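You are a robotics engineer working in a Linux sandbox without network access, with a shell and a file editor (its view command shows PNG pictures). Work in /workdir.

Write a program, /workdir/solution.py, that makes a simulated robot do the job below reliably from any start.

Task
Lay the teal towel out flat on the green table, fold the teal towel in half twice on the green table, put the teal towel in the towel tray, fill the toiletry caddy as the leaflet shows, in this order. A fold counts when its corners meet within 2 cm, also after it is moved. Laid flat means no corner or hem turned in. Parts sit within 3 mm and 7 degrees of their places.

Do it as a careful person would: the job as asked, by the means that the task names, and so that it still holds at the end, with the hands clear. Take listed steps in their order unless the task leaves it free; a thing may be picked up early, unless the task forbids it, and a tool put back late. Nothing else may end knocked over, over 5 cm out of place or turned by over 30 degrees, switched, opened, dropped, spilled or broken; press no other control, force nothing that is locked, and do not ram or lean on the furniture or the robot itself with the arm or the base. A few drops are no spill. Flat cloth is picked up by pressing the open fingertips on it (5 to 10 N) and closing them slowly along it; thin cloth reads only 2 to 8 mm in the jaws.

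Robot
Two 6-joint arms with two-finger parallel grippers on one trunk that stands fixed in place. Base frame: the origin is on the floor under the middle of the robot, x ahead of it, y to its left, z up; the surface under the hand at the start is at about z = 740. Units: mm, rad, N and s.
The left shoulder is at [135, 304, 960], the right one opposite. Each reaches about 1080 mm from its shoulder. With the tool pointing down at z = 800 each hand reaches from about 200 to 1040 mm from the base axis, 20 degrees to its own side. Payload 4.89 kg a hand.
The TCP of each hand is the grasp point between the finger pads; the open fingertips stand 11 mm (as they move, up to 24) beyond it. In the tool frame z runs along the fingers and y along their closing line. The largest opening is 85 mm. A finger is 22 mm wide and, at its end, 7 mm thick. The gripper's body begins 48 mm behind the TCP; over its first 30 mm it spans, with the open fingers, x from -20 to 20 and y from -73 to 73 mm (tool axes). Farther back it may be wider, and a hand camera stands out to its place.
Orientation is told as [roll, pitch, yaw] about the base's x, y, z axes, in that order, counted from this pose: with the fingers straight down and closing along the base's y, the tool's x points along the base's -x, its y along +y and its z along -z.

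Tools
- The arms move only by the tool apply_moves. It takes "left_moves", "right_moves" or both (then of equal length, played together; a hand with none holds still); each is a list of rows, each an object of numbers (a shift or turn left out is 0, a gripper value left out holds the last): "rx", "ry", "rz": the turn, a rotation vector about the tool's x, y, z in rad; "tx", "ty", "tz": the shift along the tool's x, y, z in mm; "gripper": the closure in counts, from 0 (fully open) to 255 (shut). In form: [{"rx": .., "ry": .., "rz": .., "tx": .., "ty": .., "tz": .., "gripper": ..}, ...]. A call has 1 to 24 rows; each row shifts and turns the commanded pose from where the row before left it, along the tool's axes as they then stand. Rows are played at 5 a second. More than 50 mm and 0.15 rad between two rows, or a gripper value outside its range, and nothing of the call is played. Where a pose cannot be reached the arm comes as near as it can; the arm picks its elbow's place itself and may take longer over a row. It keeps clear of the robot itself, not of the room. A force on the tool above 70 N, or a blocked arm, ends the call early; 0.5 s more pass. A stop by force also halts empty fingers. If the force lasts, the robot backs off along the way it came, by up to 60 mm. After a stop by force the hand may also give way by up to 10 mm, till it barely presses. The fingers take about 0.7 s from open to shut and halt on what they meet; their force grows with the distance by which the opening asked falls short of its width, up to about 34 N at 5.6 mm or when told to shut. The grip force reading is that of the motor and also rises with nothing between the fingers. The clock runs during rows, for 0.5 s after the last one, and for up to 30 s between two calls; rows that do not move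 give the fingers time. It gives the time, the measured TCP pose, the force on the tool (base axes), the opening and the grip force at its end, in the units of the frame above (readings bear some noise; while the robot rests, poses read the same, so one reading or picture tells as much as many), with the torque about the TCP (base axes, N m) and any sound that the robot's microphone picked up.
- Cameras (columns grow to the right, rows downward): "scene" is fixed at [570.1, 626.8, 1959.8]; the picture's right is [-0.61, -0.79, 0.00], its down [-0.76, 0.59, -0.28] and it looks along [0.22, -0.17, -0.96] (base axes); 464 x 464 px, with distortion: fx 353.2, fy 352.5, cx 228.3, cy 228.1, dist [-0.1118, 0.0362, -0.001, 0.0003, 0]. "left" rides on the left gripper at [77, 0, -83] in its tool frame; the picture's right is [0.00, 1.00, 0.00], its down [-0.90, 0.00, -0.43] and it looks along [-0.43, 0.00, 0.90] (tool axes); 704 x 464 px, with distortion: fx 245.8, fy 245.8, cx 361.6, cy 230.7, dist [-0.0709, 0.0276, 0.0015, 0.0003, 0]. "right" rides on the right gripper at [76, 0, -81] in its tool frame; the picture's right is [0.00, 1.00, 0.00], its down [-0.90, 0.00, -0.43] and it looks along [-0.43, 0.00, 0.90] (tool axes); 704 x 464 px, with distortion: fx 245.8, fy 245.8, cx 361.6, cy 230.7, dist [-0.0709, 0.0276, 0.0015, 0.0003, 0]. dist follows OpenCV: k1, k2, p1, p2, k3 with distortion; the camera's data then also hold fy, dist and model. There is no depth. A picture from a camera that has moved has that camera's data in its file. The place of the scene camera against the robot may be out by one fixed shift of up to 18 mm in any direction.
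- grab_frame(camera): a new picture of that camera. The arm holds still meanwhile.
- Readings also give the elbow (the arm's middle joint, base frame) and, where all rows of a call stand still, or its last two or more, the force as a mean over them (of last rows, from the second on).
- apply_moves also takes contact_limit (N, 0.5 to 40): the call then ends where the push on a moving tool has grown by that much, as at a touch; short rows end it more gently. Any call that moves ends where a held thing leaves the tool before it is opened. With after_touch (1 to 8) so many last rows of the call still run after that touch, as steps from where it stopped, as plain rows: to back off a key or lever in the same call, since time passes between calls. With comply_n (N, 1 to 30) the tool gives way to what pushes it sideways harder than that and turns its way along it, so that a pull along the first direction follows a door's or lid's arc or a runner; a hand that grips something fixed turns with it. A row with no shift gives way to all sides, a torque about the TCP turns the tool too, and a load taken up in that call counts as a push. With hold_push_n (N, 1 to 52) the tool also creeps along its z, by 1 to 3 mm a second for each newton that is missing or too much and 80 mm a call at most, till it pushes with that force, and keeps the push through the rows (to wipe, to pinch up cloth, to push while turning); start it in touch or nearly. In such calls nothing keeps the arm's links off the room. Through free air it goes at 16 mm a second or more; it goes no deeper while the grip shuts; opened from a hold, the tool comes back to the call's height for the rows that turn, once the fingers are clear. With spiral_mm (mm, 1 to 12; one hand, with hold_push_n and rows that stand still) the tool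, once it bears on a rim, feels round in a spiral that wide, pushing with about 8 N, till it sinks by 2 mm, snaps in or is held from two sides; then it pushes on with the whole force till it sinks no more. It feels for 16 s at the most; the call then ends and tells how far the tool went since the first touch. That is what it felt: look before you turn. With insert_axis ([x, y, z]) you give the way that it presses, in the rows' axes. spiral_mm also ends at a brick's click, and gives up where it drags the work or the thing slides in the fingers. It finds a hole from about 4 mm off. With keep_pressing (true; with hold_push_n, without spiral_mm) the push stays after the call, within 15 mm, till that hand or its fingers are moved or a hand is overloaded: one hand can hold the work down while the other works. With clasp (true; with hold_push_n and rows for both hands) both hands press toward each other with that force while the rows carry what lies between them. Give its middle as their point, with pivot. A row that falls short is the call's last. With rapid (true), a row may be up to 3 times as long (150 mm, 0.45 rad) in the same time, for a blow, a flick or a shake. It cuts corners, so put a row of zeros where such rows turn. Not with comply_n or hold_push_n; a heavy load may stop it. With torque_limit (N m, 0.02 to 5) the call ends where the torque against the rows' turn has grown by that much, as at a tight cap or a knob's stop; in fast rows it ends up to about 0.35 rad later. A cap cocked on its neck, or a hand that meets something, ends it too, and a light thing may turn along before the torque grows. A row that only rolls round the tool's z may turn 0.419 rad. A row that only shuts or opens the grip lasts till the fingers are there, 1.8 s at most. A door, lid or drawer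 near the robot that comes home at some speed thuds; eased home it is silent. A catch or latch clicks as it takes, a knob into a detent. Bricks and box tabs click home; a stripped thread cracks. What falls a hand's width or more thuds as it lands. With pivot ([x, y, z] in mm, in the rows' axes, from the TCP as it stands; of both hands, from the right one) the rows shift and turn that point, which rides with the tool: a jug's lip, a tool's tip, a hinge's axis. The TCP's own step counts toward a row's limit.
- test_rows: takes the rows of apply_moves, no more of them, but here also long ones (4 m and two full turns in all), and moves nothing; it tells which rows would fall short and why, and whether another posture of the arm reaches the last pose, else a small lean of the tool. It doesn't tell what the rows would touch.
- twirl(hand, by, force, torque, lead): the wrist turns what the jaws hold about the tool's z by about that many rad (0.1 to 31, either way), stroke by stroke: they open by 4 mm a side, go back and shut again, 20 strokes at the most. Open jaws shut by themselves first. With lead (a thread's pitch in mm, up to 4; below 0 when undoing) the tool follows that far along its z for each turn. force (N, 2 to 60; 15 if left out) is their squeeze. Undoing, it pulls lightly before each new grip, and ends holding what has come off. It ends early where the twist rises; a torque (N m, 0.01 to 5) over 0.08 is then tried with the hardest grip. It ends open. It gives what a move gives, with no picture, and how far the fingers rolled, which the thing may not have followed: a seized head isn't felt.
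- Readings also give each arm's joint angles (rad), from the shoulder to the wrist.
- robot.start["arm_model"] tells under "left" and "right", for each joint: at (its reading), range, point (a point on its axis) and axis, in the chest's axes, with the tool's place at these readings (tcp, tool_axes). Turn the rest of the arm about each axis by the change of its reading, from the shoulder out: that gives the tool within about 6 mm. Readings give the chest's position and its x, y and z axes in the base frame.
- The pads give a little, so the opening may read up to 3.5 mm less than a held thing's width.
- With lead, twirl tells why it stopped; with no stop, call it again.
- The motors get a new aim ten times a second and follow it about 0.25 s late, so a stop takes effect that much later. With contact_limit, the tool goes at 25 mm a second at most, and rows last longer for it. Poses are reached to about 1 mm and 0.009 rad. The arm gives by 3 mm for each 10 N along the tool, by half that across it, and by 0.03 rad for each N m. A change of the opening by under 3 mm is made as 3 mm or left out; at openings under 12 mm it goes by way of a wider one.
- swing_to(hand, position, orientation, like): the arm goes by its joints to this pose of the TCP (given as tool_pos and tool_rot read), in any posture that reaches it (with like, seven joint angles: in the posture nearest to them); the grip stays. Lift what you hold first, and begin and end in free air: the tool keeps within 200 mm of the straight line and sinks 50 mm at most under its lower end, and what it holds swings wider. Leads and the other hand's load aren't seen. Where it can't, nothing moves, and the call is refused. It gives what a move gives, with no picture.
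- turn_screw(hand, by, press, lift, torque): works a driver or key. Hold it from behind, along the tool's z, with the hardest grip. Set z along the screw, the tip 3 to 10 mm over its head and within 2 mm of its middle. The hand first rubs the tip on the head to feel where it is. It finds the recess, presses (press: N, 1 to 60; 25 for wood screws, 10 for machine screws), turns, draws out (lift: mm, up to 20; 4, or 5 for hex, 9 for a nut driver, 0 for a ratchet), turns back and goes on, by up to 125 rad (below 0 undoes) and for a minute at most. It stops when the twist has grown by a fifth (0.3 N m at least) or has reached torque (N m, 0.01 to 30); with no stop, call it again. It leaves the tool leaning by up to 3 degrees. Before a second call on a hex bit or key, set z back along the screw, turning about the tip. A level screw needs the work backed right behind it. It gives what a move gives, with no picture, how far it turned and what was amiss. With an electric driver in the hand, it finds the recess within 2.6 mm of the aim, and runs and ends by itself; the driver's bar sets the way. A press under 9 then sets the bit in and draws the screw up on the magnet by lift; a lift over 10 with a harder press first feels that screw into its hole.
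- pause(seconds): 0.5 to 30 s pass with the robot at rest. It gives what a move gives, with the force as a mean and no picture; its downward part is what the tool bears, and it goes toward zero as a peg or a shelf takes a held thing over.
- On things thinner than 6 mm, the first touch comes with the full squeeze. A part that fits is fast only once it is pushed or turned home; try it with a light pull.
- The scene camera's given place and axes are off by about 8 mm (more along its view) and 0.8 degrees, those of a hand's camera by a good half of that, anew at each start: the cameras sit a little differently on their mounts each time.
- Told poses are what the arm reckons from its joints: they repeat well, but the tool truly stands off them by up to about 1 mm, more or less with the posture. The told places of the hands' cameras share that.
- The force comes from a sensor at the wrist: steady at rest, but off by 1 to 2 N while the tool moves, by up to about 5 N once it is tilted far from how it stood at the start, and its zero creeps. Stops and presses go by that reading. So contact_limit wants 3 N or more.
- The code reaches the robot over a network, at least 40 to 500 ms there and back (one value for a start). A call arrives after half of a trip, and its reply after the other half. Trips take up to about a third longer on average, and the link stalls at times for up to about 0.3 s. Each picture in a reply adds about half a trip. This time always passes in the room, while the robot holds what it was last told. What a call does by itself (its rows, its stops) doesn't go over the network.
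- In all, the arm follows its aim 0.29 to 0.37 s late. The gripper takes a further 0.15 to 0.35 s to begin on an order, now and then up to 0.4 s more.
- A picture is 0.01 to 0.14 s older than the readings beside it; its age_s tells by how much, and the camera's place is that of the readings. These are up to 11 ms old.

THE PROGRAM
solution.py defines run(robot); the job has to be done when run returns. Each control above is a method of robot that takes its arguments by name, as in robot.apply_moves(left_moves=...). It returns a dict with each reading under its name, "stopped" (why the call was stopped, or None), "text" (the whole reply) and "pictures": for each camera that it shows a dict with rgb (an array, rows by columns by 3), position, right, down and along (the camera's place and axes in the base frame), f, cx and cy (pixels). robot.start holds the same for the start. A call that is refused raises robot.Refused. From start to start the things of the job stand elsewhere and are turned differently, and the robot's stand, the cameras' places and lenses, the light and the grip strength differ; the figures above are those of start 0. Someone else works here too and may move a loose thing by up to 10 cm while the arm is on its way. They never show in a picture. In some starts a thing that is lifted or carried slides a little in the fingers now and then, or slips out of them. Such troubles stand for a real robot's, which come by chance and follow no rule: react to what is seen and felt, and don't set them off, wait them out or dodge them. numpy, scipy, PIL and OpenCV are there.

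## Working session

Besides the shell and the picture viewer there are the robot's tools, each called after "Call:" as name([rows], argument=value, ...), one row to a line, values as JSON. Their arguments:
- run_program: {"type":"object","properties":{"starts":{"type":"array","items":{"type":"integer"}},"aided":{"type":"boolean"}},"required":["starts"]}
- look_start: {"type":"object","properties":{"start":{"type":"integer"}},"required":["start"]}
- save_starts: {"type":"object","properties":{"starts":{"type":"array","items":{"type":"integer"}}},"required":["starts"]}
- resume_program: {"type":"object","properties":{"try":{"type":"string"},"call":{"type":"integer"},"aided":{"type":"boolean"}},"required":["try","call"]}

Start 0 reads:
time: 0.0
left_tool_pos: [453.3, 513.9, 1091.8]
left_tool_rot: [0.0, 0.0, 0.0]
left_force: [0.0, 0.0, 0.0]
left_ft_torque: [0.0, 0.0, 0.0]
left_opening: 85.1
left_gripper_force: 0.0
left_joint angles: [-0.572, -0.258, 0.0, 1.925, 1.667, 1.571, -0.571]
left_elbow: [-28.1, 355.0, 1371.2]
right_tool_pos: [559.8, -16.8, 1055.9]
right_tool_rot: [0.0, 0.0, 0.0]
right_force: [0.0, 0.0, 0.0]
right_ft_torque: [0.0, 0.0, 0.0]
right_opening: 85.1
right_gripper_force: 0.1
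right_joint angles: [0.469, 0.339, 0.0, 1.393, 1.731, 1.571, 0.468]
right_elbow: [182.9, -350.0, 1360.9]
chest position: [-0.0, -0.0, 960.0]
chest axes: [[1.0, 0.0, 0.0], [0.0, 1.0, 0.0], [0.0, 0.0, 1.0]]
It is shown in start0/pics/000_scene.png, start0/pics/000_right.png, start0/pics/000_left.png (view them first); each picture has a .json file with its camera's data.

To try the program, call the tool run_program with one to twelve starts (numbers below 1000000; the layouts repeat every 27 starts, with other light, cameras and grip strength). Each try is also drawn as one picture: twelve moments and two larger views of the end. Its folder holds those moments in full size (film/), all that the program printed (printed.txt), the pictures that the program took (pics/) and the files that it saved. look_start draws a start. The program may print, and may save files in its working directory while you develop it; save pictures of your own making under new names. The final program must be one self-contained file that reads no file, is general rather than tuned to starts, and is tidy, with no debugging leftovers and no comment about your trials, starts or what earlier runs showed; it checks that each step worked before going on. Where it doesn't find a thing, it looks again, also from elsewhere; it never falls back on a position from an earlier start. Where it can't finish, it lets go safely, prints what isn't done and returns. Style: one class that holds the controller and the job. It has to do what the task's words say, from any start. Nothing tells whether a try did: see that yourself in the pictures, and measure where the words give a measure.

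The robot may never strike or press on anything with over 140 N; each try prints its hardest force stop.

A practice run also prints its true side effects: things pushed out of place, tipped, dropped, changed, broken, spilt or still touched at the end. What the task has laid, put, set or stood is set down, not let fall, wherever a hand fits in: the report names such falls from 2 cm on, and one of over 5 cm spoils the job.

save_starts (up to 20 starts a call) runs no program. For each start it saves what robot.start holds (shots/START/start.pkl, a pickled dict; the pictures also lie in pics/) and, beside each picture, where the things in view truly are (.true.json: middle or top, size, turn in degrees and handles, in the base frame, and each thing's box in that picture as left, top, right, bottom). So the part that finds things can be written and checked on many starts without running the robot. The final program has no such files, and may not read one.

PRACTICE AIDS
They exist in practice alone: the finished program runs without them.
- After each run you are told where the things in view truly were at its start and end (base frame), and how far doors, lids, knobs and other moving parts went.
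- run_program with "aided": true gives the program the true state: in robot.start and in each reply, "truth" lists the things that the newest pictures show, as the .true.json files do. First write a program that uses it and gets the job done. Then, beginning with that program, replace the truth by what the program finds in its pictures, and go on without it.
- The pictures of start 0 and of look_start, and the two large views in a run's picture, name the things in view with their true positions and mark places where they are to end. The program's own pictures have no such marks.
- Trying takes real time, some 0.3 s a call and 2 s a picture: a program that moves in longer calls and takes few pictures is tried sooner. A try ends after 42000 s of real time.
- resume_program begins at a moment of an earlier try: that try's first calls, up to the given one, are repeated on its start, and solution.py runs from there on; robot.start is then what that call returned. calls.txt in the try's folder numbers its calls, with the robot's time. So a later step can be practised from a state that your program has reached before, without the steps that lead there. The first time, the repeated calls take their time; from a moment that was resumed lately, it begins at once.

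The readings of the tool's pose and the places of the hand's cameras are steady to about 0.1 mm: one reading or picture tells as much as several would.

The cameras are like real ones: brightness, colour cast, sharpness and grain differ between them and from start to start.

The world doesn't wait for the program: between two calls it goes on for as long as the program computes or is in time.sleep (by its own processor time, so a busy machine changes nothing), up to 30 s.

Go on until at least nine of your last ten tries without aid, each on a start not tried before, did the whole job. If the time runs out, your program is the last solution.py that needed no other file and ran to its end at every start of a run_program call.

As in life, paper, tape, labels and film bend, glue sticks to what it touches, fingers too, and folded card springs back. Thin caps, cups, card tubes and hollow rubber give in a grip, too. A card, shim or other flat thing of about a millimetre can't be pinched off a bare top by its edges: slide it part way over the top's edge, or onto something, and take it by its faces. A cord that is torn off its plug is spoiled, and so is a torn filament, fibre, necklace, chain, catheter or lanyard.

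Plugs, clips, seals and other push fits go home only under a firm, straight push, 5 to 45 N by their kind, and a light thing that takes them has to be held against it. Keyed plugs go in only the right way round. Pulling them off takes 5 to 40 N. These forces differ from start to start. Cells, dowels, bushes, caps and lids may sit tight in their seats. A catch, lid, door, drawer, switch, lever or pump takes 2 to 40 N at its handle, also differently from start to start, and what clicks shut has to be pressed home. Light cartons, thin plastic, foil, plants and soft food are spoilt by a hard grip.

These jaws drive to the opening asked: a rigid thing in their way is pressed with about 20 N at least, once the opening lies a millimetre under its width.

```bash
cd /workdir; ls -laR . | head -50; nproc; free -g; python3 -c "import cv2, scipy, numpy; print(cv2.__version__, scipy.__version__, numpy.__version__)"; python3 --version
```

```text
.:
total 16
drwxr-xr-x  4 agent agent 4096 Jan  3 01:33 .
drwxr-xr-x 22 root  root  4096 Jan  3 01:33 ..
drwxr-xr-x  2 agent agent 4096 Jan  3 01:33 pics
drwxr-xr-x  3 agent agent 4096 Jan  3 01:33 start0

./pics:
total 8
drwxr-xr-x 2 agent agent 4096 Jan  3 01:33 .
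drwxr-xr-x 4 agent agent 4096 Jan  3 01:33 ..

./start0:
total 12
drwxr-xr-x 3 agent agent 4096 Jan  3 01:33 .
drwxr-xr-x 4 agent agent 4096 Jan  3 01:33 ..
drwxr-xr-x 2 agent agent 4096 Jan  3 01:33 pics

./start0/pics:
total 1396
drwxr-xr-x 2 agent agent   4096 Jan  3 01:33 .
drwxr-xr-x 3 agent agent   4096 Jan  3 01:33 ..
-rw-r--r-- 1 agent agent    271 Jan  1  1970 000_left.json
-rw-r--r-- 1 agent agent 534471 Jan  1  1970 000_left.png
-rw-r--r-- 1 agent agent    270 Jan  1  1970 000_right.json
-rw-r--r-- 1 agent agent 501170 Jan  1  1970 000_right.png
-rw-r--r-- 1 agent agent    274 Jan  1  1970 000_scene.json
-rw-r--r-- 1 agent agent 366700 Jan  1  1970 000_scene.png
2
               total        used        free      shared  buff/cache   available
Mem:               3           0           3           0           0           3
Swap:              0           0           0
4.12.0 1.16.1 2.3.5
Python 3.13.15
```

View /workdir/start0/pics/000_scene.png

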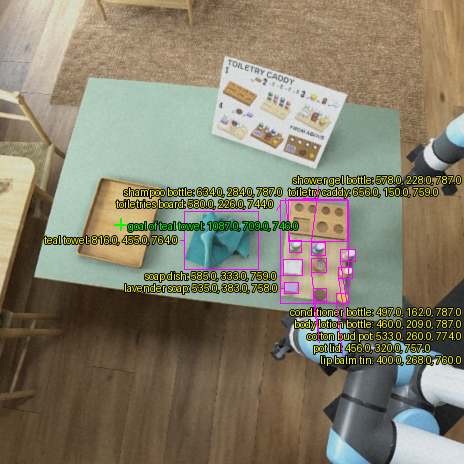

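View /workdir/start0/pics/000_right.png

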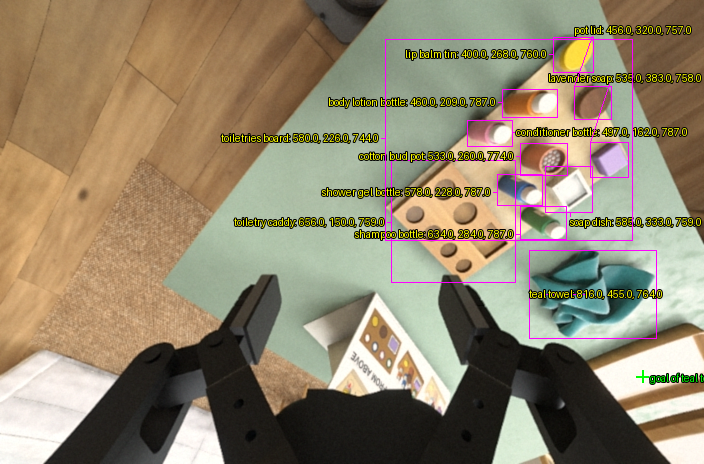

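View /workdir/start0/pics/000_left.png

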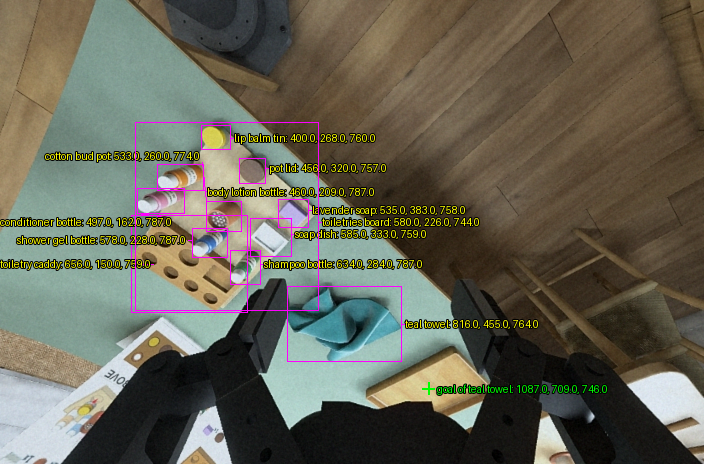

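Call:
save_starts(starts=[0,1,2,3,4,5,6,7,8,9,10,11,12,13])

```text
shots/0: start.pkl, pics/000_scene.true.json, pics/000_right.true.json, pics/000_left.true.json
shots/1: start.pkl, pics/000_scene.true.json, pics/000_right.true.json, pics/000_left.true.json
shots/2: start.pkl, pics/000_scene.true.json, pics/000_right.true.json, pics/000_left.true.json
shots/3: start.pkl, pics/000_scene.true.json, pics/000_right.true.json, pics/000_left.true.json
shots/4: start.pkl, pics/000_scene.true.json, pics/000_right.true.json, pics/000_left.true.json
shots/5: start.pkl, pics/000_scene.true.json, pics/000_right.true.json, pics/000_left.true.json
shots/6: start.pkl, pics/000_scene.true.json, pics/000_right.true.json, pics/000_left.true.json
shots/7: start.pkl, pics/000_scene.true.json, pics/000_right.true.json, pics/000_left.true.json
shots/8: start.pkl, pics/000_scene.true.json, pics/000_right.true.json, pics/000_left.true.json
shots/9: start.pkl, pics/000_scene.true.json, pics/000_right.true.json, pics/000_left.true.json
shots/10: start.pkl, pics/000_scene.true.json, pics/000_right.true.json, pics/000_left.true.json
shots/11: start.pkl, pics/000_scene.true.json, pics/000_right.true.json, pics/000_left.true.json
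shots/12: start.pkl, pics/000_scene.true.json, pics/000_right.true.json, pics/000_left.true.json
shots/13: start.pkl, pics/000_scene.true.json, pics/000_right.true.json, pics/000_left.true.json
```

```bash
cd /workdir; cat start0/pics/*.json; ls -R shots | head -30
```

```text
{"position": [377.8, 513.9, 1173.9], "right": [-0.0017, 1.0, 0.0001], "down": [0.9018, 0.0016, 0.4322], "along": [0.4322, 0.0008, -0.9018], "f": 245.8, "cx": 361.6, "cy": 230.7, "fy": 245.8, "dist": [-0.0709, 0.0276, 0.0015, 0.0003, 0], "model": "radial", "age_s": 0.116}{"position": [483.2, -16.3, 1137.2], "right": [-0.002, 1.0, -0.0006], "down": [0.902, 0.0021, 0.4316], "along": [0.4316, 0.0003, -0.9021], "f": 245.8, "cx": 361.6, "cy": 230.7, "fy": 245.8, "dist": [-0.0709, 0.0276, 0.0015, 0.0003, 0], "model": "radial", "age_s": 0.113}{"position": [570.1, 626.8, 1959.8], "right": [-0.612, -0.7908, 0.0], "down": [-0.7596, 0.5879, -0.2783], "along": [0.2201, -0.1703, -0.9605], "f": 353.2, "cx": 228.3, "cy": 228.1, "fy": 352.5, "dist": [-0.1118, 0.0362, -0.001, 0.0003, 0], "model": "radial", "age_s": 0.121}shots:
0
1
10
11
12
13
2
3
4
5
6
7
8
9

shots/0:
pics
start.pkl

shots/0/pics:
000_left.json
000_left.png
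000_left.true.json
000_right.json
000_right.png
000_right.true.json
000_scene.json
000_scene.png
000_scene.true.json
```

```bash
cd /workdir; cat shots/0/pics/000_scene.true.json; echo; python3 -c "
import pickle, numpy as np
d=pickle.load(open('shots/0/start.pkl','rb'))
for k,v in d.items():
    if k=='pictures':
        for c,p in v.items(): print(c,{a:(b if a!='rgb' else b.shape) for a,b in p.items()})
    else: print(k,':',v)
"
python3 -c "
from PIL import Image
ims=[Image.open(f'shots/{i}/pics/000_scene.png') for i in range(12)]
W=Image.new('RGB',(464*4,464*3))
for i,im in enumerate(ims): W.paste(im,(464*(i%4),464*(i//4)))
W.save('pics/scenes.png')
"
```

```text
{"time_s": 0.0, "things": [{"name": "teal towel", "centre": [816.0, 455.0, 764.0], "corners": [[929.0, 456.0, 743.0], [836.0, 606.0, 746.0], [707.0, 436.0, 759.0], [774.0, 332.0, 749.0]], "top_z": 808.0, "own_corners": [[929.0, 456.0, 743.0], [792.0, 402.0, 742.0], [774.0, 332.0, 749.0], [836.0, 606.0, 746.0]], "lies_open": 0.26, "box": [184, 211, 258, 269]}, {"name": "green table", "top": [958.0, 315.0, 740.0], "size": [1280.0, 830.0], "yaw": -135.0}, {"name": "towel tray inside", "top": [1087.0, 709.0, 746.0], "size": [228.0, 288.0], "yaw": -140.0}, {"name": "toiletry caddy", "centre": [656.0, 150.0, 759.0], "size": [200.0, 122.0, 20.0], "yaw": -135.0, "tilt": 0, "foot_top_z": [749.0, 769.0], "box": [288, 199, 347, 241]}, {"name": "shampoo bottle", "centre": [634.0, 284.0, 787.0], "size": [30.0, 30.0, 77.0], "yaw": -135.0, "tilt": 0, "foot_top_z": [749.0, 826.0], "box": [289, 240, 301, 252]}, {"name": "conditioner bottle", "centre": [497.0, 162.0, 787.0], "size": [30.0, 30.0, 77.0], "yaw": -158.0, "tilt": 0, "foot_top_z": [749.0, 826.0], "box": [340, 249, 355, 261]}, {"name": "shower gel bottle", "centre":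 [578.0, 228.0, 787.0], "size": [30.0, 30.0, 77.0], "yaw": -135.0, "tilt": 0, "foot_top_z": [749.0, 826.0], "box": [311, 242, 325, 255]}, {"name": "body lotion bottle", "centre": [460.0, 209.0, 787.0], "size": [30.0, 30.0, 77.0], "yaw": -175.0, "tilt": 0, "foot_top_z": [749.0, 826.0], "box": [338, 267, 352, 278]}, {"name": "soap dish", "centre": [585.0, 333.0, 759.0], "size": [58.0, 46.0, 20.0], "yaw": -135.0, "tilt": 0, "foot_top_z": [749.0, 769.0], "box": [283, 259, 302, 275]}, {"name": "lavender soap", "centre": [535.0, 383.0, 758.0], "size": [44.0, 32.0, 19.0], "yaw": -135.0, "tilt": 0, "foot_top_z": [749.0, 768.0], "box": [284, 282, 298, 293]}, {"name": "cotton bud pot", "centre": [533.0, 260.0, 774.0], "size": [40.0, 40.0, 50.0], "yaw": -112.0, "tilt": 0, "foot_top_z": [749.0, 799.0], "box": [311, 258, 326, 272]}, {"name": "pot lid", "centre": [456.0, 320.0, 757.0], "size": [42.0, 42.0, 17.0], "yaw": -138.0, "tilt": 0, "foot_top_z": [749.0, 766.0], "box": [313, 288, 326, 301]}, {"name": "lip balm tin", "centre": [400.0, 268.0, 760.0], "size": [34.0, 34.0, 23.0], "yaw": -82.0, "tilt": 0, "foot_top_z": [749.0, 772.0], "box": [336, 293, 348, 303]}, {"name": "toiletries board", "centre": [580.0, 226.0, 744.0], "size": [220.0, 345.0, 9.0], "yaw": -135.0, "tilt": 0, "foot_top_z": [740.0, 749.0], "box": [280, 200, 348, 303]}]}
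stopped : None
text : time: 0.0
left_tool_pos: [453.3, 513.9, 1091.8]
left_tool_rot: [0.0, 0.0, 0.0]
left_force: [0.0, 0.0, 0.0]
left_ft_torque: [0.0, 0.0, 0.0]
left_opening: 85.1
left_gripper_force: 0.0
left_joint angles: [-0.572, -0.258, 0.0, 1.925, 1.667, 1.571, -0.571]
left_elbow: [-28.1, 355.0, 1371.2]
right_tool_pos: [559.8, -16.8, 1055.9]
right_tool_rot: [0.0, 0.0, 0.0]
right_force: [0.0, 0.0, 0.0]
right_ft_torque: [0.0, 0.0, 0.0]
right_opening: 85.1
right_gripper_force: 0.1
right_joint angles: [0.469, 0.339, 0.0, 1.393, 1.731, 1.571, 0.468]
right_elbow: [182.9, -350.0, 1360.9]
chest position: [-0.0, -0.0, 960.0]
chest axes: [[1.0, 0.0, 0.0], [0.0, 1.0, 0.0], [0.0, 0.0, 1.0]]
time : 0.0
left_tool_pos : [453.3, 513.9, 1091.8]
left_tool_rot : [0.0, 0.0, 0.0]
left_force : [0.0, 0.0, 0.0]
left_ft_torque : [0.0, 0.0, 0.0]
left_opening : 85.1
left_gripper_force : 0.0
left_joint angles : [-0.572, -0.258, 0.0, 1.925, 1.667, 1.571, -0.571]
left_elbow : [-28.1, 355.0, 1371.2]
right_tool_pos : [559.8, -16.8, 1055.9]
right_tool_rot : [0.0, 0.0, 0.0]
right_force : [0.0, 0.0, 0.0]
right_ft_torque : [0.0, 0.0, 0.0]
right_opening : 85.1
right_gripper_force : 0.1
right_joint angles : [0.469, 0.339, 0.0, 1.393, 1.731, 1.571, 0.468]
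right_elbow : [182.9, -350.0, 1360.9]
chest position : [-0.0, -0.0, 960.0]
chest axes : [[1.0, 0.0, 0.0], [0.0, 1.0, 0.0], [0.0, 0.0, 1.0]]
scene {'position': array([ 570.1,  626.8, 1959.8]), 'right': array([-0.612 , -0.7908,  0.    ]), 'down': array([-0.7596,  0.5879, -0.2783]), 'along': array([ 0.2201, -0.1703, -0.9605]), 'f': 353.2, 'cx': 228.3, 'cy': 228.1, 'fy': 352.5, 'dist': array([-0.1118,  0.0362, -0.001 ,  0.0003,  0.    ]), 'model': 'radial', 'age_s': 0.121, 'rgb': (464, 464, 3)}
right {'position': array([ 483.2,  -16.3, 1137.2]), 'right': array([-2.e-03,  1.e+00, -6.e-04]), 'down': array([0.902 , 0.0021, 0.4316]), 'along': array([ 4.316e-01,  3.000e-04, -9.021e-01]), 'f': 245.8, 'cx': 361.6, 'cy': 230.7, 'fy': 245.8, 'dist': array([-0.0709,  0.0276,  0.0015,  0.0003,  0.    ]), 'model': 'radial', 'age_s': 0.113, 'rgb': (464, 704, 3)}
left {'position': array([ 377.8,  513.9, 1173.9]), 'right': array([-1.7e-03,  1.0e+00,  1.0e-04]), 'down': array([0.9018, 0.0016, 0.4322]), 'along': array([ 4.322e-01,  8.000e-04, -9.018e-01]), 'f': 245.8, 'cx': 361.6, 'cy': 230.7, 'fy': 245.8, 'dist': array([-0.0709,  0.0276,  0.0015,  0.0003,  0.    ]), 'model': 'radial', 'age_s': 0.116, 'rgb': (464, 704, 3)}
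arm_model : {'left': {'at': [-0.57177, -0.25918, 0.0, 1.9244, 1.66609, 1.57062, -0.57107], 'range': [[-2.96706, 2.96706], [-1.65806, 1.95477], [0.0, 0.0], [0.03491, 2.86234], [-1.15192, 4.76475], [-2.96706, 2.96706], [-3.05433, 3.05433]], 'point': [[60.0, 420.0, 0.0], [134.7, 304.0, 0.0], [134.7, 304.0, 0.0], [-27.8, 355.2, 410.8], [300.4, 566.4, 373.9], [369.1, 459.6, 373.9], [453.3, 513.7, 273.9]], 'axis': [[0.0, 0.0, -1.0], [-0.5411, 0.8409, 0.0], [0.0, 0.0, 0.0], [-0.5411, 0.8409, 0.0], [0.5411, -0.8409, 0.0], [0.8409, 0.5412, 0.0009], [-0.0008, -0.0004, 1.0]], 'slides': [False, False, False, False, False, False, False], 'tcp': [453.4, 513.8, 131.9], 'tool_axes': [[-1.0, -0.0008, -0.0008], [-0.0008, 1.0, 0.0004], [0.0008, 0.0004, -1.0]]}, 'right': {'at': [0.4688, 0.33877, 0.0, 1.39312, 1.73206, 1.57115, 0.46827], 'range': [[-2.96706, 2.96706], [-1.65806, 1.95477], [0.0, 0.0], [0.03491, 2.86234], [-1.15192, 4.76475], [-2.96706, 2.96706], [-3.05433, 3.05433]], 'point': [[60.0, -420.0, 0.0], [-2.4, -296.9, 0.0], [-2.4, -296.9, 0.0], [182.8, -349.9, 400.8], [528.0, -175.1, 338.0], [470.6, -61.8, 338.0], [559.9, -16.6, 238.0]], 'axis': [[0.0, 0.0, 1.0], [-0.4519, 0.8921, 0.0], [0.0, 0.0, 0.0], [-0.4519, 0.8921, 0.0], [0.4519, -0.8921, 0.0], [-0.8921, -0.4519, -0.0002], [0.0003, -0.0001, -1.0]], 'slides': [False, False, False, False, False, False, False], 'tcp': [559.9, -16.6, 96.0], 'tool_axes': [[-1.0, -0.0006, -0.0003], [-0.0006, 1.0, -0.0001], [0.0003, -0.0001, -1.0]]}}
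```

View /workdir/pics/scenes.png

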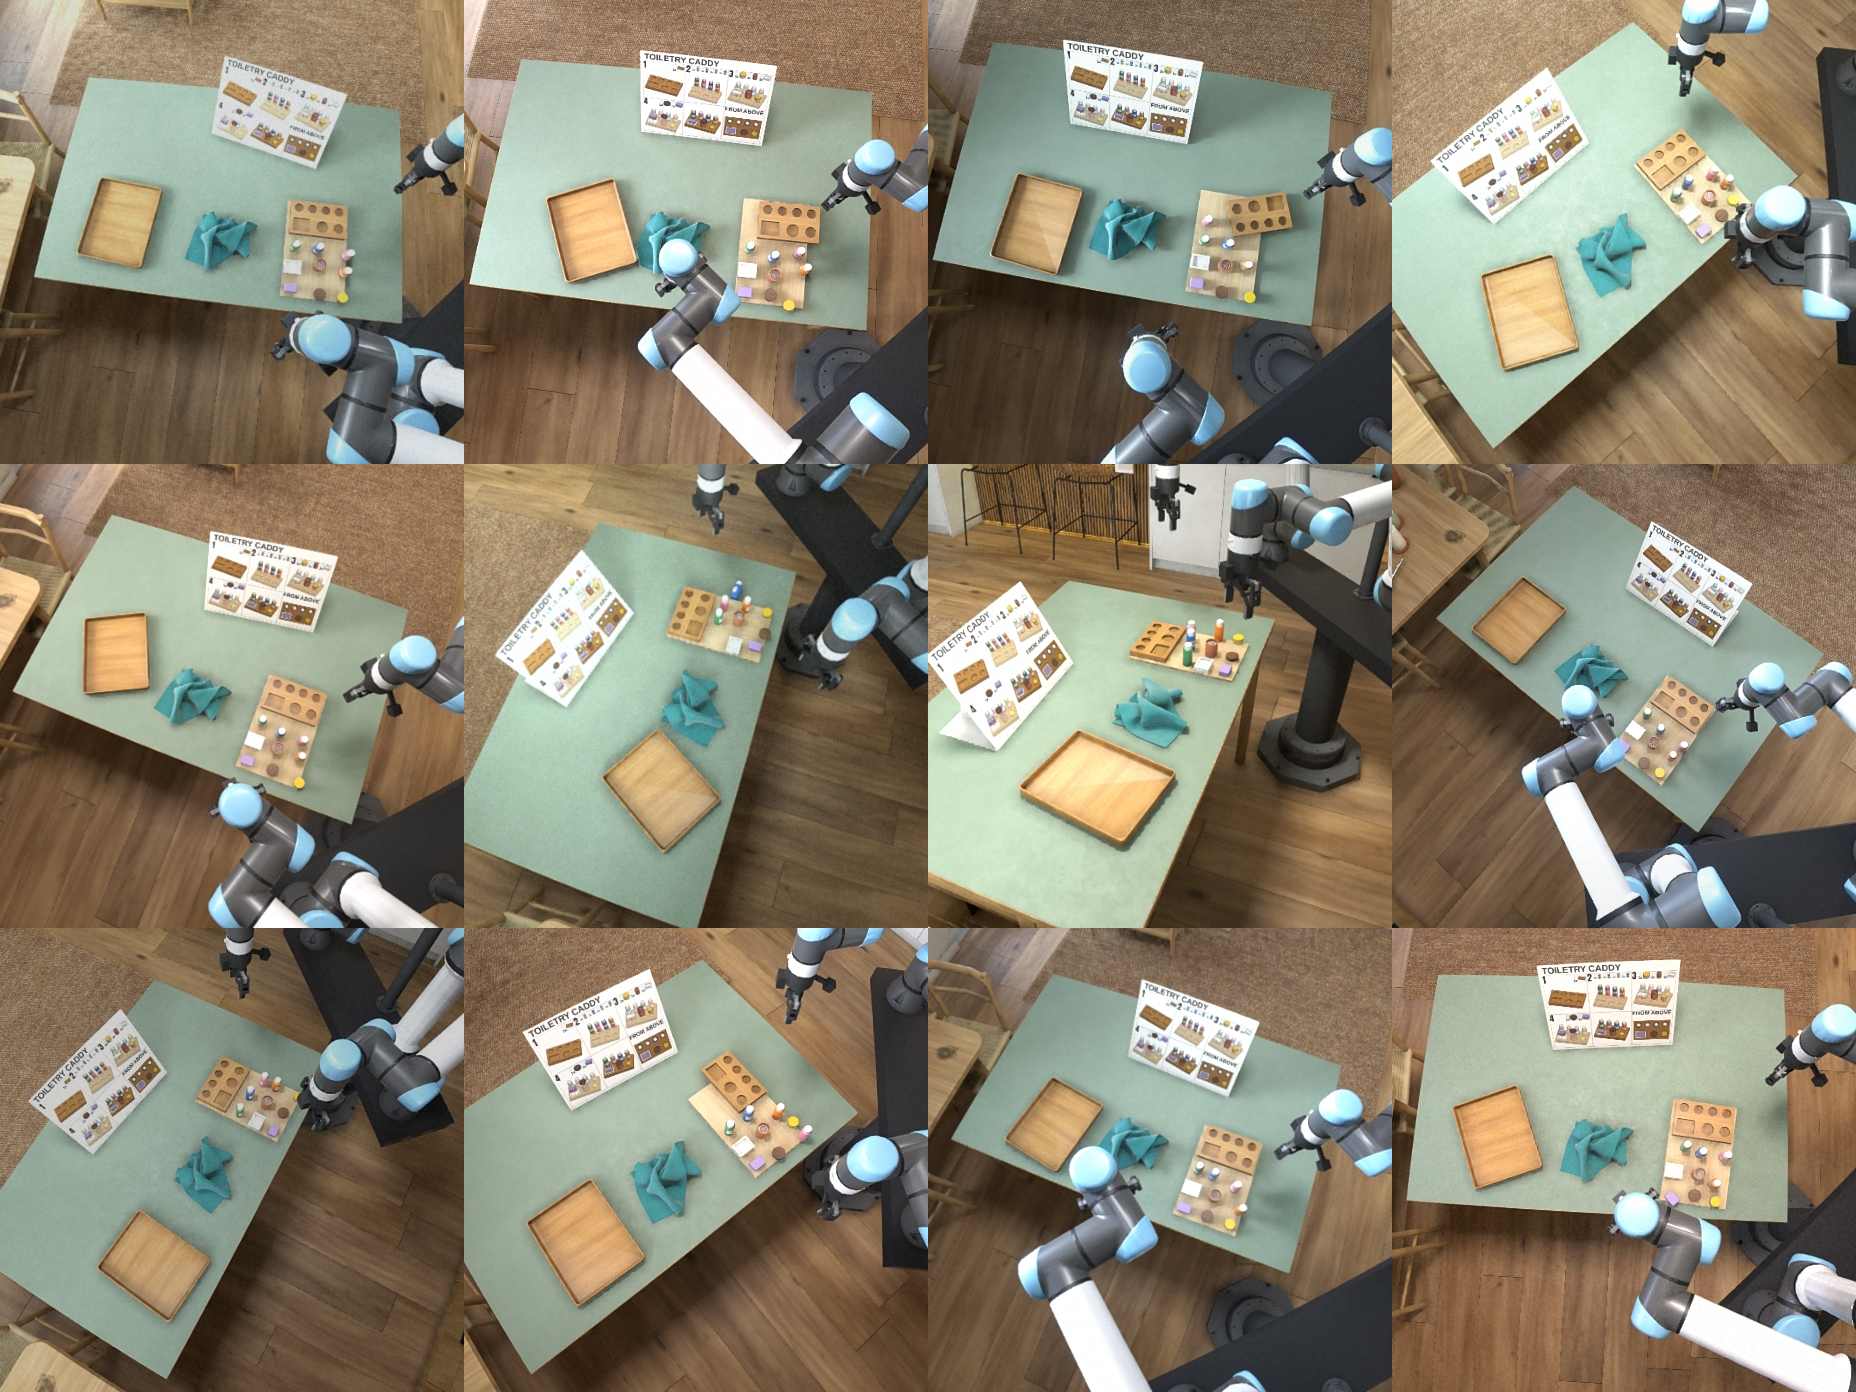

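```bash
cd /workdir; python3 -c "
import json,pickle, numpy as np
for i in range(14):
    d=pickle.load(open(f'shots/{i}/start.pkl','rb'))
    T={}
    for c in ['scene','left','right']:
        for t in json.load(open(f'shots/{i}/pics/000_{c}.true.json'))['things']: T[t['name']]=t
    print('==',i,'L',d['left_tool_pos'],d['left_tool_rot'],'R',d['right_tool_pos'],d['right_tool_rot'],'chest',d['chest position'],'cam',d['pictures']['scene']['position'], d['pictures']['scene']['f'],d['pictures']['left']['f'])
    for n,t in T.items():
        if n=='teal towel': print('  ',n,t['centre'],t['own_corners'],t['top_z'],t['lies_open'])
        elif n in('green table','towel tray inside','toiletry caddy','toiletries board') or i<2: print('  ',n,t.get('centre',t.get('top')),t['size'],t['yaw'])
    print('   ',[n for n in T if n not in ('teal towel','green table','towel tray inside','toiletry caddy','toiletries board')] if i<1 else len(T))
"
```

```text
== 0 L [453.3, 513.9, 1091.8] [0.0, 0.0, 0.0] R [559.8, -16.8, 1055.9] [0.0, 0.0, 0.0] chest [-0.0, -0.0, 960.0] cam [ 570.1  626.8 1959.8] 353.2 245.8
   teal towel [816.0, 455.0, 764.0] [[929.0, 456.0, 743.0], [792.0, 402.0, 742.0], [774.0, 332.0, 749.0], [836.0, 606.0, 746.0]] 808.0 0.26
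   green table [958.0, 315.0, 740.0] [1280.0, 830.0] -135.0
   towel tray inside [1087.0, 709.0, 746.0] [228.0, 288.0] -140.0
   toiletry caddy [656.0, 150.0, 759.0] [200.0, 122.0, 20.0] -135.0
   shampoo bottle [634.0, 284.0, 787.0] [30.0, 30.0, 77.0] -135.0
   conditioner bottle [497.0, 162.0, 787.0] [30.0, 30.0, 77.0] -158.0
   shower gel bottle [578.0, 228.0, 787.0] [30.0, 30.0, 77.0] -135.0
   body lotion bottle [460.0, 209.0, 787.0] [30.0, 30.0, 77.0] -175.0
   soap dish [585.0, 333.0, 759.0] [58.0, 46.0, 20.0] -135.0
   lavender soap [535.0, 383.0, 758.0] [44.0, 32.0, 19.0] -135.0
   cotton bud pot [533.0, 260.0, 774.0] [40.0, 40.0, 50.0] -112.0
   pot lid [456.0, 320.0, 757.0] [42.0, 42.0, 17.0] -138.0
   lip balm tin [400.0, 268.0, 760.0] [34.0, 34.0, 23.0] -82.0
   toiletries board [580.0, 226.0, 744.0] [220.0, 345.0, 9.0] -135.0
    ['shampoo bottle', 'conditioner bottle', 'shower gel bottle', 'body lotion bottle', 'soap dish', 'lavender soap', 'cotton bud pot', 'pot lid', 'lip balm tin']
== 1 L [692.1, 353.2, 1057.9] [0.0, 0.0, 0.0] R [600.2, -120.4, 1045.7] [0.0, 0.0, 0.0] chest [-0.1, -0.1, 960.2] cam [ 518.5  429.7 2289.7] 487.5 245.8
   teal towel [851.0, 278.0, 765.0] [[964.0, 280.0, 743.0], [827.0, 225.0, 742.0], [810.0, 155.0, 750.0], [864.0, 405.0, 777.0]] 808.0 0.26
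   green table [993.0, 138.0, 740.0] [1280.0, 830.0] -135.0
   towel tray inside [1042.0, 469.0, 746.0] [228.0, 288.0] -111.0
   toiletry caddy [656.0, -51.0, 759.0] [200.0, 122.0, 20.0] -134.0
   shampoo bottle [670.0, 107.0, 787.0] [30.0, 30.0, 77.0] -135.0
   conditioner bottle [558.0, -5.0, 787.0] [30.0, 30.0, 77.0] -135.0
   shower gel bottle [600.0, 67.0, 787.0] [30.0, 30.0, 77.0] 122.0
   body lotion bottle [506.0, 14.0, 787.0] [30.0, 30.0, 77.0] 58.0
   soap dish [620.0, 156.0, 759.0] [58.0, 46.0, 20.0] -135.0
   lavender soap [571.0, 206.0, 758.0] [44.0, 32.0, 19.0] -135.0
   cotton bud pot [554.0, 105.0, 774.0] [40.0, 40.0, 50.0] 158.0
   pot lid [515.0, 150.0, 757.0] [42.0, 42.0, 17.0] -135.0
   lip balm tin [453.0, 126.0, 760.0] [34.0, 34.0, 23.0] 142.0
   toiletries board [615.0, 50.0, 744.0] [220.0, 345.0, 9.0] -135.0
    14
== 2 L [574.4, 371.3, 1072.2] [0.0, -0.002, 0.0] R [634.9, -239.1, 1004.9] [0.0, 0.002, 0.0] chest [-0.1, 0.0, 960.0] cam [ 675.8  279.4 1967.7] 369.3 245.8
   teal towel [887.0, 243.0, 764.0] [[1000.0, 244.0, 743.0], [863.0, 190.0, 742.0], [845.0, 120.0, 749.0], [907.0, 394.0, 746.0]] 808.0 0.26
   green table [1029.0, 103.0, 740.0] [1280.0, 830.0] -135.0
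   towel tray inside [1074.0, 487.0, 746.0] [228.0, 288.0] -141.0
   toiletry caddy [668.0, -135.0, 759.0] [200.0, 122.0, 20.0] 63.0
   toiletries board [651.0, 14.0, 744.0] [220.0, 345.0, 9.0] -135.0
    14
== 3 L [568.8, 256.3, 1032.6] [0.0, 0.0, 0.0] R [705.2, -222.4, 990.3] [0.0, 0.002, 0.0] chest [-0.1, -0.1, 960.1] cam [ 824.8  471.8 1966.6] 389.7 245.8
   teal towel [887.0, 242.0, 764.0] [[1000.0, 244.0, 743.0], [863.0, 189.0, 742.0], [845.0, 120.0, 749.0], [907.0, 394.0, 746.0]] 808.0 0.26
   green table [1029.0, 103.0, 740.0] [1280.0, 830.0] -135.0
   towel tray inside [1122.0, 451.0, 746.0] [228.0, 288.0] -159.0
   toiletry caddy [708.0, -75.0, 759.0] [200.0, 122.0, 20.0] -137.0
   toiletries board [635.0, 5.0, 744.0] [220.0, 345.0, 9.0] -137.0
    14
== 4 L [444.9, 469.5, 1017.4] [0.0, 0.0, 0.0] R [558.8, 38.9, 1042.6] [0.0, 0.0, 0.0] chest [-0.1, -0.1, 959.9] cam [ 489.   474.6 1966.4] 351.6 245.8
   teal towel [816.0, 455.0, 764.0] [[929.0, 456.0, 743.0], [792.0, 402.0, 742.0], [774.0, 332.0, 749.0], [836.0, 606.0, 746.0]] 808.0 0.26
   green table [958.0, 315.0, 740.0] [1280.0, 830.0] -135.0
   towel tray inside [1087.0, 659.0, 746.0] [228.0, 288.0] -109.0
   toiletry caddy [656.0, 150.0, 759.0] [200.0, 122.0, 20.0] -135.0
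   toiletries board [580.0, 226.0, 744.0] [220.0, 345.0, 9.0] -135.0
    14
== 5 L [588.1, 381.4, 1015.1] [0.0, 0.0, 0.0] R [586.1, -215.4, 997.8] [0.0, 0.0, 0.0] chest [-0.1, 0.0, 960.0] cam [1036.   554.5 1911.8] 361.8 245.8
   teal towel [887.0, 242.0, 764.0] [[1000.0, 244.0, 743.0], [863.0, 189.0, 742.0], [845.0, 120.0, 749.0], [907.0, 394.0, 746.0]] 808.0 0.26
   green table [1029.0, 103.0, 740.0] [1280.0, 830.0] -135.0
   towel tray inside [1095.0, 444.0, 746.0] [228.0, 288.0] -165.0
   toiletry caddy [727.0, -62.0, 759.0] [200.0, 122.0, 20.0] -135.0
   toiletries board [651.0, 14.0, 744.0] [220.0, 345.0, 9.0] -135.0
    14
== 6 L [679.1, 313.7, 1071.9] [0.0, 0.0, 0.0] R [623.1, -237.7, 1087.7] [0.0, 0.0, 0.0] chest [-0.0, -0.1, 959.8] cam [1316.9 1261.9 1703.3] 520.9 245.8
   teal towel [887.0, 243.0, 764.0] [[1000.0, 244.0, 743.0], [863.0, 190.0, 742.0], [845.0, 120.0, 749.0], [907.0, 394.0, 746.0]] 808.0 0.26
   green table [1029.0, 103.0, 740.0] [1280.0, 830.0] -135.0
   towel tray inside [1107.0, 447.0, 746.0] [228.0, 288.0] -144.0
   toiletry caddy [727.0, -62.0, 759.0] [200.0, 122.0, 20.0] -135.0
   toiletries board [651.0, 14.0, 744.0] [220.0, 345.0, 9.0] -135.0
    14
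== 7 L [536.4, 478.1, 1066.5] [0.0, 0.0, 0.0] R [559.9, 30.1, 1021.2] [-0.001, 0.0, -0.002] chest [0.1, -0.1, 960.2] cam [ 275.9  407.  2259.7] 422.0 245.8
   teal towel [816.0, 455.0, 764.0] [[929.0, 456.0, 743.0], [792.0, 402.0, 742.0], [774.0, 332.0, 749.0], [836.0, 606.0, 746.0]] 808.0 0.26
   green table [958.0, 315.0, 740.0] [1280.0, 830.0] -135.0
   towel tray inside [1061.0, 731.0, 746.0] [228.0, 288.0] -135.0
   toiletry caddy [651.0, 149.0, 759.0] [200.0, 122.0, 20.0] -133.0
   toiletries board [572.0, 223.0, 744.0] [220.0, 345.0, 9.0] -133.0
    14
== 8 L [491.4, 452.8, 1053.1] [0.0, 0.0, 0.0] R [559.9, -21.3, 1065.9] [0.0, 0.0, 0.0] chest [-0.0, -0.0, 960.0] cam [ 834.2  757.9 1948.2] 349.9 245.8
   teal towel [816.0, 455.0, 764.0] [[929.0, 456.0, 743.0], [792.0, 402.0, 742.0], [774.0, 332.0, 749.0], [836.0, 606.0, 746.0]] 808.0 0.26
   green table [958.0, 315.0, 740.0] [1280.0, 830.0] -135.0
   towel tray inside [1064.0, 715.0, 746.0] [228.0, 288.0] -140.0
   toiletry caddy [656.0, 150.0, 759.0] [200.0, 122.0, 20.0] -135.0
   toiletries board [580.0, 226.0, 744.0] [220.0, 345.0, 9.0] -135.0
    14
== 9 L [441.0, 412.2, 1005.7] [0.0, 0.0, 0.0] R [553.9, -89.5, 1052.5] [0.003, -0.002, -0.004] chest [-0.1, -0.1, 959.9] cam [ 743.5  651.1 1917.3] 386.5 245.8
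   teal towel [851.0, 349.0, 764.0] [[964.0, 350.0, 743.0], [827.0, 296.0, 742.0], [810.0, 226.0, 749.0], [872.0, 500.0, 746.0]] 808.0 0.26
   green table [993.0, 209.0, 740.0] [1280.0, 830.0] -135.0
   towel tray inside [1063.0, 575.0, 746.0] [228.0, 288.0] -137.0
   toiletry caddy [670.0, -3.0, 759.0] [200.0, 122.0, 20.0] 135.0
   toiletries board [615.0, 120.0, 744.0] [220.0, 345.0, 9.0] -135.0
    14
== 10 L [653.7, 366.4, 1089.4] [0.0, 0.0, 0.0] R [603.1, -150.0, 996.3] [-0.002, -0.001, 0.0] chest [-0.2, 0.2, 959.9] cam [ 476.1  333.1 1909.5] 348.1 245.8
   teal towel [887.0, 242.0, 764.0] [[1000.0, 244.0, 743.0], [863.0, 189.0, 742.0], [845.0, 120.0, 749.0], [907.0, 394.0, 746.0]] 808.0 0.26
   green table [1029.0, 103.0, 740.0] [1280.0, 830.0] -135.0
   towel tray inside [1077.0, 473.0, 746.0] [228.0, 288.0] -145.0
   toiletry caddy [730.0, -61.0, 759.0] [200.0, 122.0, 20.0] -134.0
   toiletries board [652.0, 15.0, 744.0] [220.0, 345.0, 9.0] -134.0
    14
== 11 L [586.5, 517.7, 1049.7] [0.0, 0.0, 0.0] R [594.7, -43.2, 1012.4] [0.002, -0.002, 0.002] chest [0.0, 0.0, 960.0] cam [ 628.7  536.5 1993.2] 372.1 245.8
   teal towel [816.0, 455.0, 764.0] [[929.0, 457.0, 743.0], [792.0, 402.0, 742.0], [774.0, 332.0, 749.0], [836.0, 606.0, 746.0]] 808.0 0.26
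   green table [958.0, 315.0, 740.0] [1280.0, 830.0] -135.0
   towel tray inside [1066.0, 690.0, 746.0] [228.0, 288.0] -113.0
   toiletry caddy [639.0, 138.0, 759.0] [200.0, 122.0, 20.0] -140.0
   toiletries board [570.0, 221.0, 744.0] [220.0, 345.0, 9.0] -140.0
    14
== 12 L [559.9, 430.0, 1005.3] [0.0, -0.002, 0.0] R [530.2, -183.1, 1065.0] [0.0, 0.003, -0.001] chest [-0.0, 0.0, 959.9] cam [ 739.9  416.8 1979.3] 381.3 245.8
   teal towel [851.0, 278.0, 764.0] [[964.0, 280.0, 743.0], [827.0, 225.0, 742.0], [810.0, 155.0, 749.0], [872.0, 429.0, 746.0]] 808.0 0.26
   green table [993.0, 138.0, 740.0] [1280.0, 830.0] -135.0
   towel tray inside [1104.0, 468.0, 746.0] [228.0, 288.0] -163.0
   toiletry caddy [726.0, 9.0, 759.0] [200.0, 122.0, 20.0] 47.0
   toiletries board [615.0, 49.0, 744.0] [220.0, 345.0, 9.0] -135.0
    14
== 13 L [471.3, 510.8, 1062.0] [-0.002, 0.003, 0.004] R [560.8, 14.8, 1076.4] [0.0, -0.004, 0.001] chest [-0.0, -0.0, 960.0] cam [ 684.4  607.  1975.6] 416.9 245.8
   teal towel [816.0, 455.0, 764.0] [[929.0, 456.0, 743.0], [792.0, 402.0, 742.0], [774.0, 332.0, 749.0], [836.0, 606.0, 746.0]] 808.0 0.26
   green table [958.0, 315.0, 740.0] [1280.0, 830.0] -135.0
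   towel tray inside [1056.0, 699.0, 746.0] [228.0, 288.0] -130.0
   toiletry caddy [656.0, 150.0, 759.0] [200.0, 122.0, 20.0] -135.0
   toiletries board [580.0, 226.0, 744.0] [220.0, 345.0, 9.0] -135.0
    14
```

Call:
look_start(start=2)

```text
time: 0.0
left_tool_pos: [574.4, 371.3, 1072.2]
left_tool_rot: [0.0, -0.002, 0.0]
left_force: [0.0, 0.0, 0.0]
left_ft_torque: [0.0, 0.0, 0.0]
left_opening: 85.3
left_gripper_force: 0.1
left_joint angles: [-0.168, 0.031, 0.0, 1.721, 1.754, 1.571, -0.168]
left_elbow: [74.1, 415.1, 1384.9]
right_tool_pos: [634.9, -239.1, 1004.9]
right_tool_rot: [0.0, 0.002, 0.0]
right_force: [0.0, 0.0, 0.0]
right_ft_torque: [0.0, 0.0, 0.0]
right_opening: 85.3
right_gripper_force: 0.1
right_joint angles: [0.08, 0.274, 0.0, 1.613, 1.887, 1.571, 0.08]
right_elbow: [173.9, -404.0, 1369.0]
chest position: [-0.1, 0.0, 960.0]
chest axes: [[1.0, 0.0002, 0.0], [-0.0002, 1.0, 0.0], [0.0, 0.0, 1.0]]
pictures: runs/002_start2/pics/000_scene.png, runs/002_start2/pics/000_right.png, runs/002_start2/pics/000_left.png
```

```bash
cd /workdir; python3 -c "
from PIL import Image
im=Image.open('runs/002_start2/pics/000_scene.png'); im.resize((1160,1160),Image.LANCZOS).save('pics/a.png')
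ims=[Image.open(f'shots/{i}/pics/000_{c}.png') for i in (1,2,3) for c in ('left','right')]
W=Image.new('RGB',(704*2,464*3))
for i,im in enumerate(ims): W.paste(im,(704*(i%2),464*(i//2)))
W.save('pics/b.png')
"
```

```text
(no output)
```

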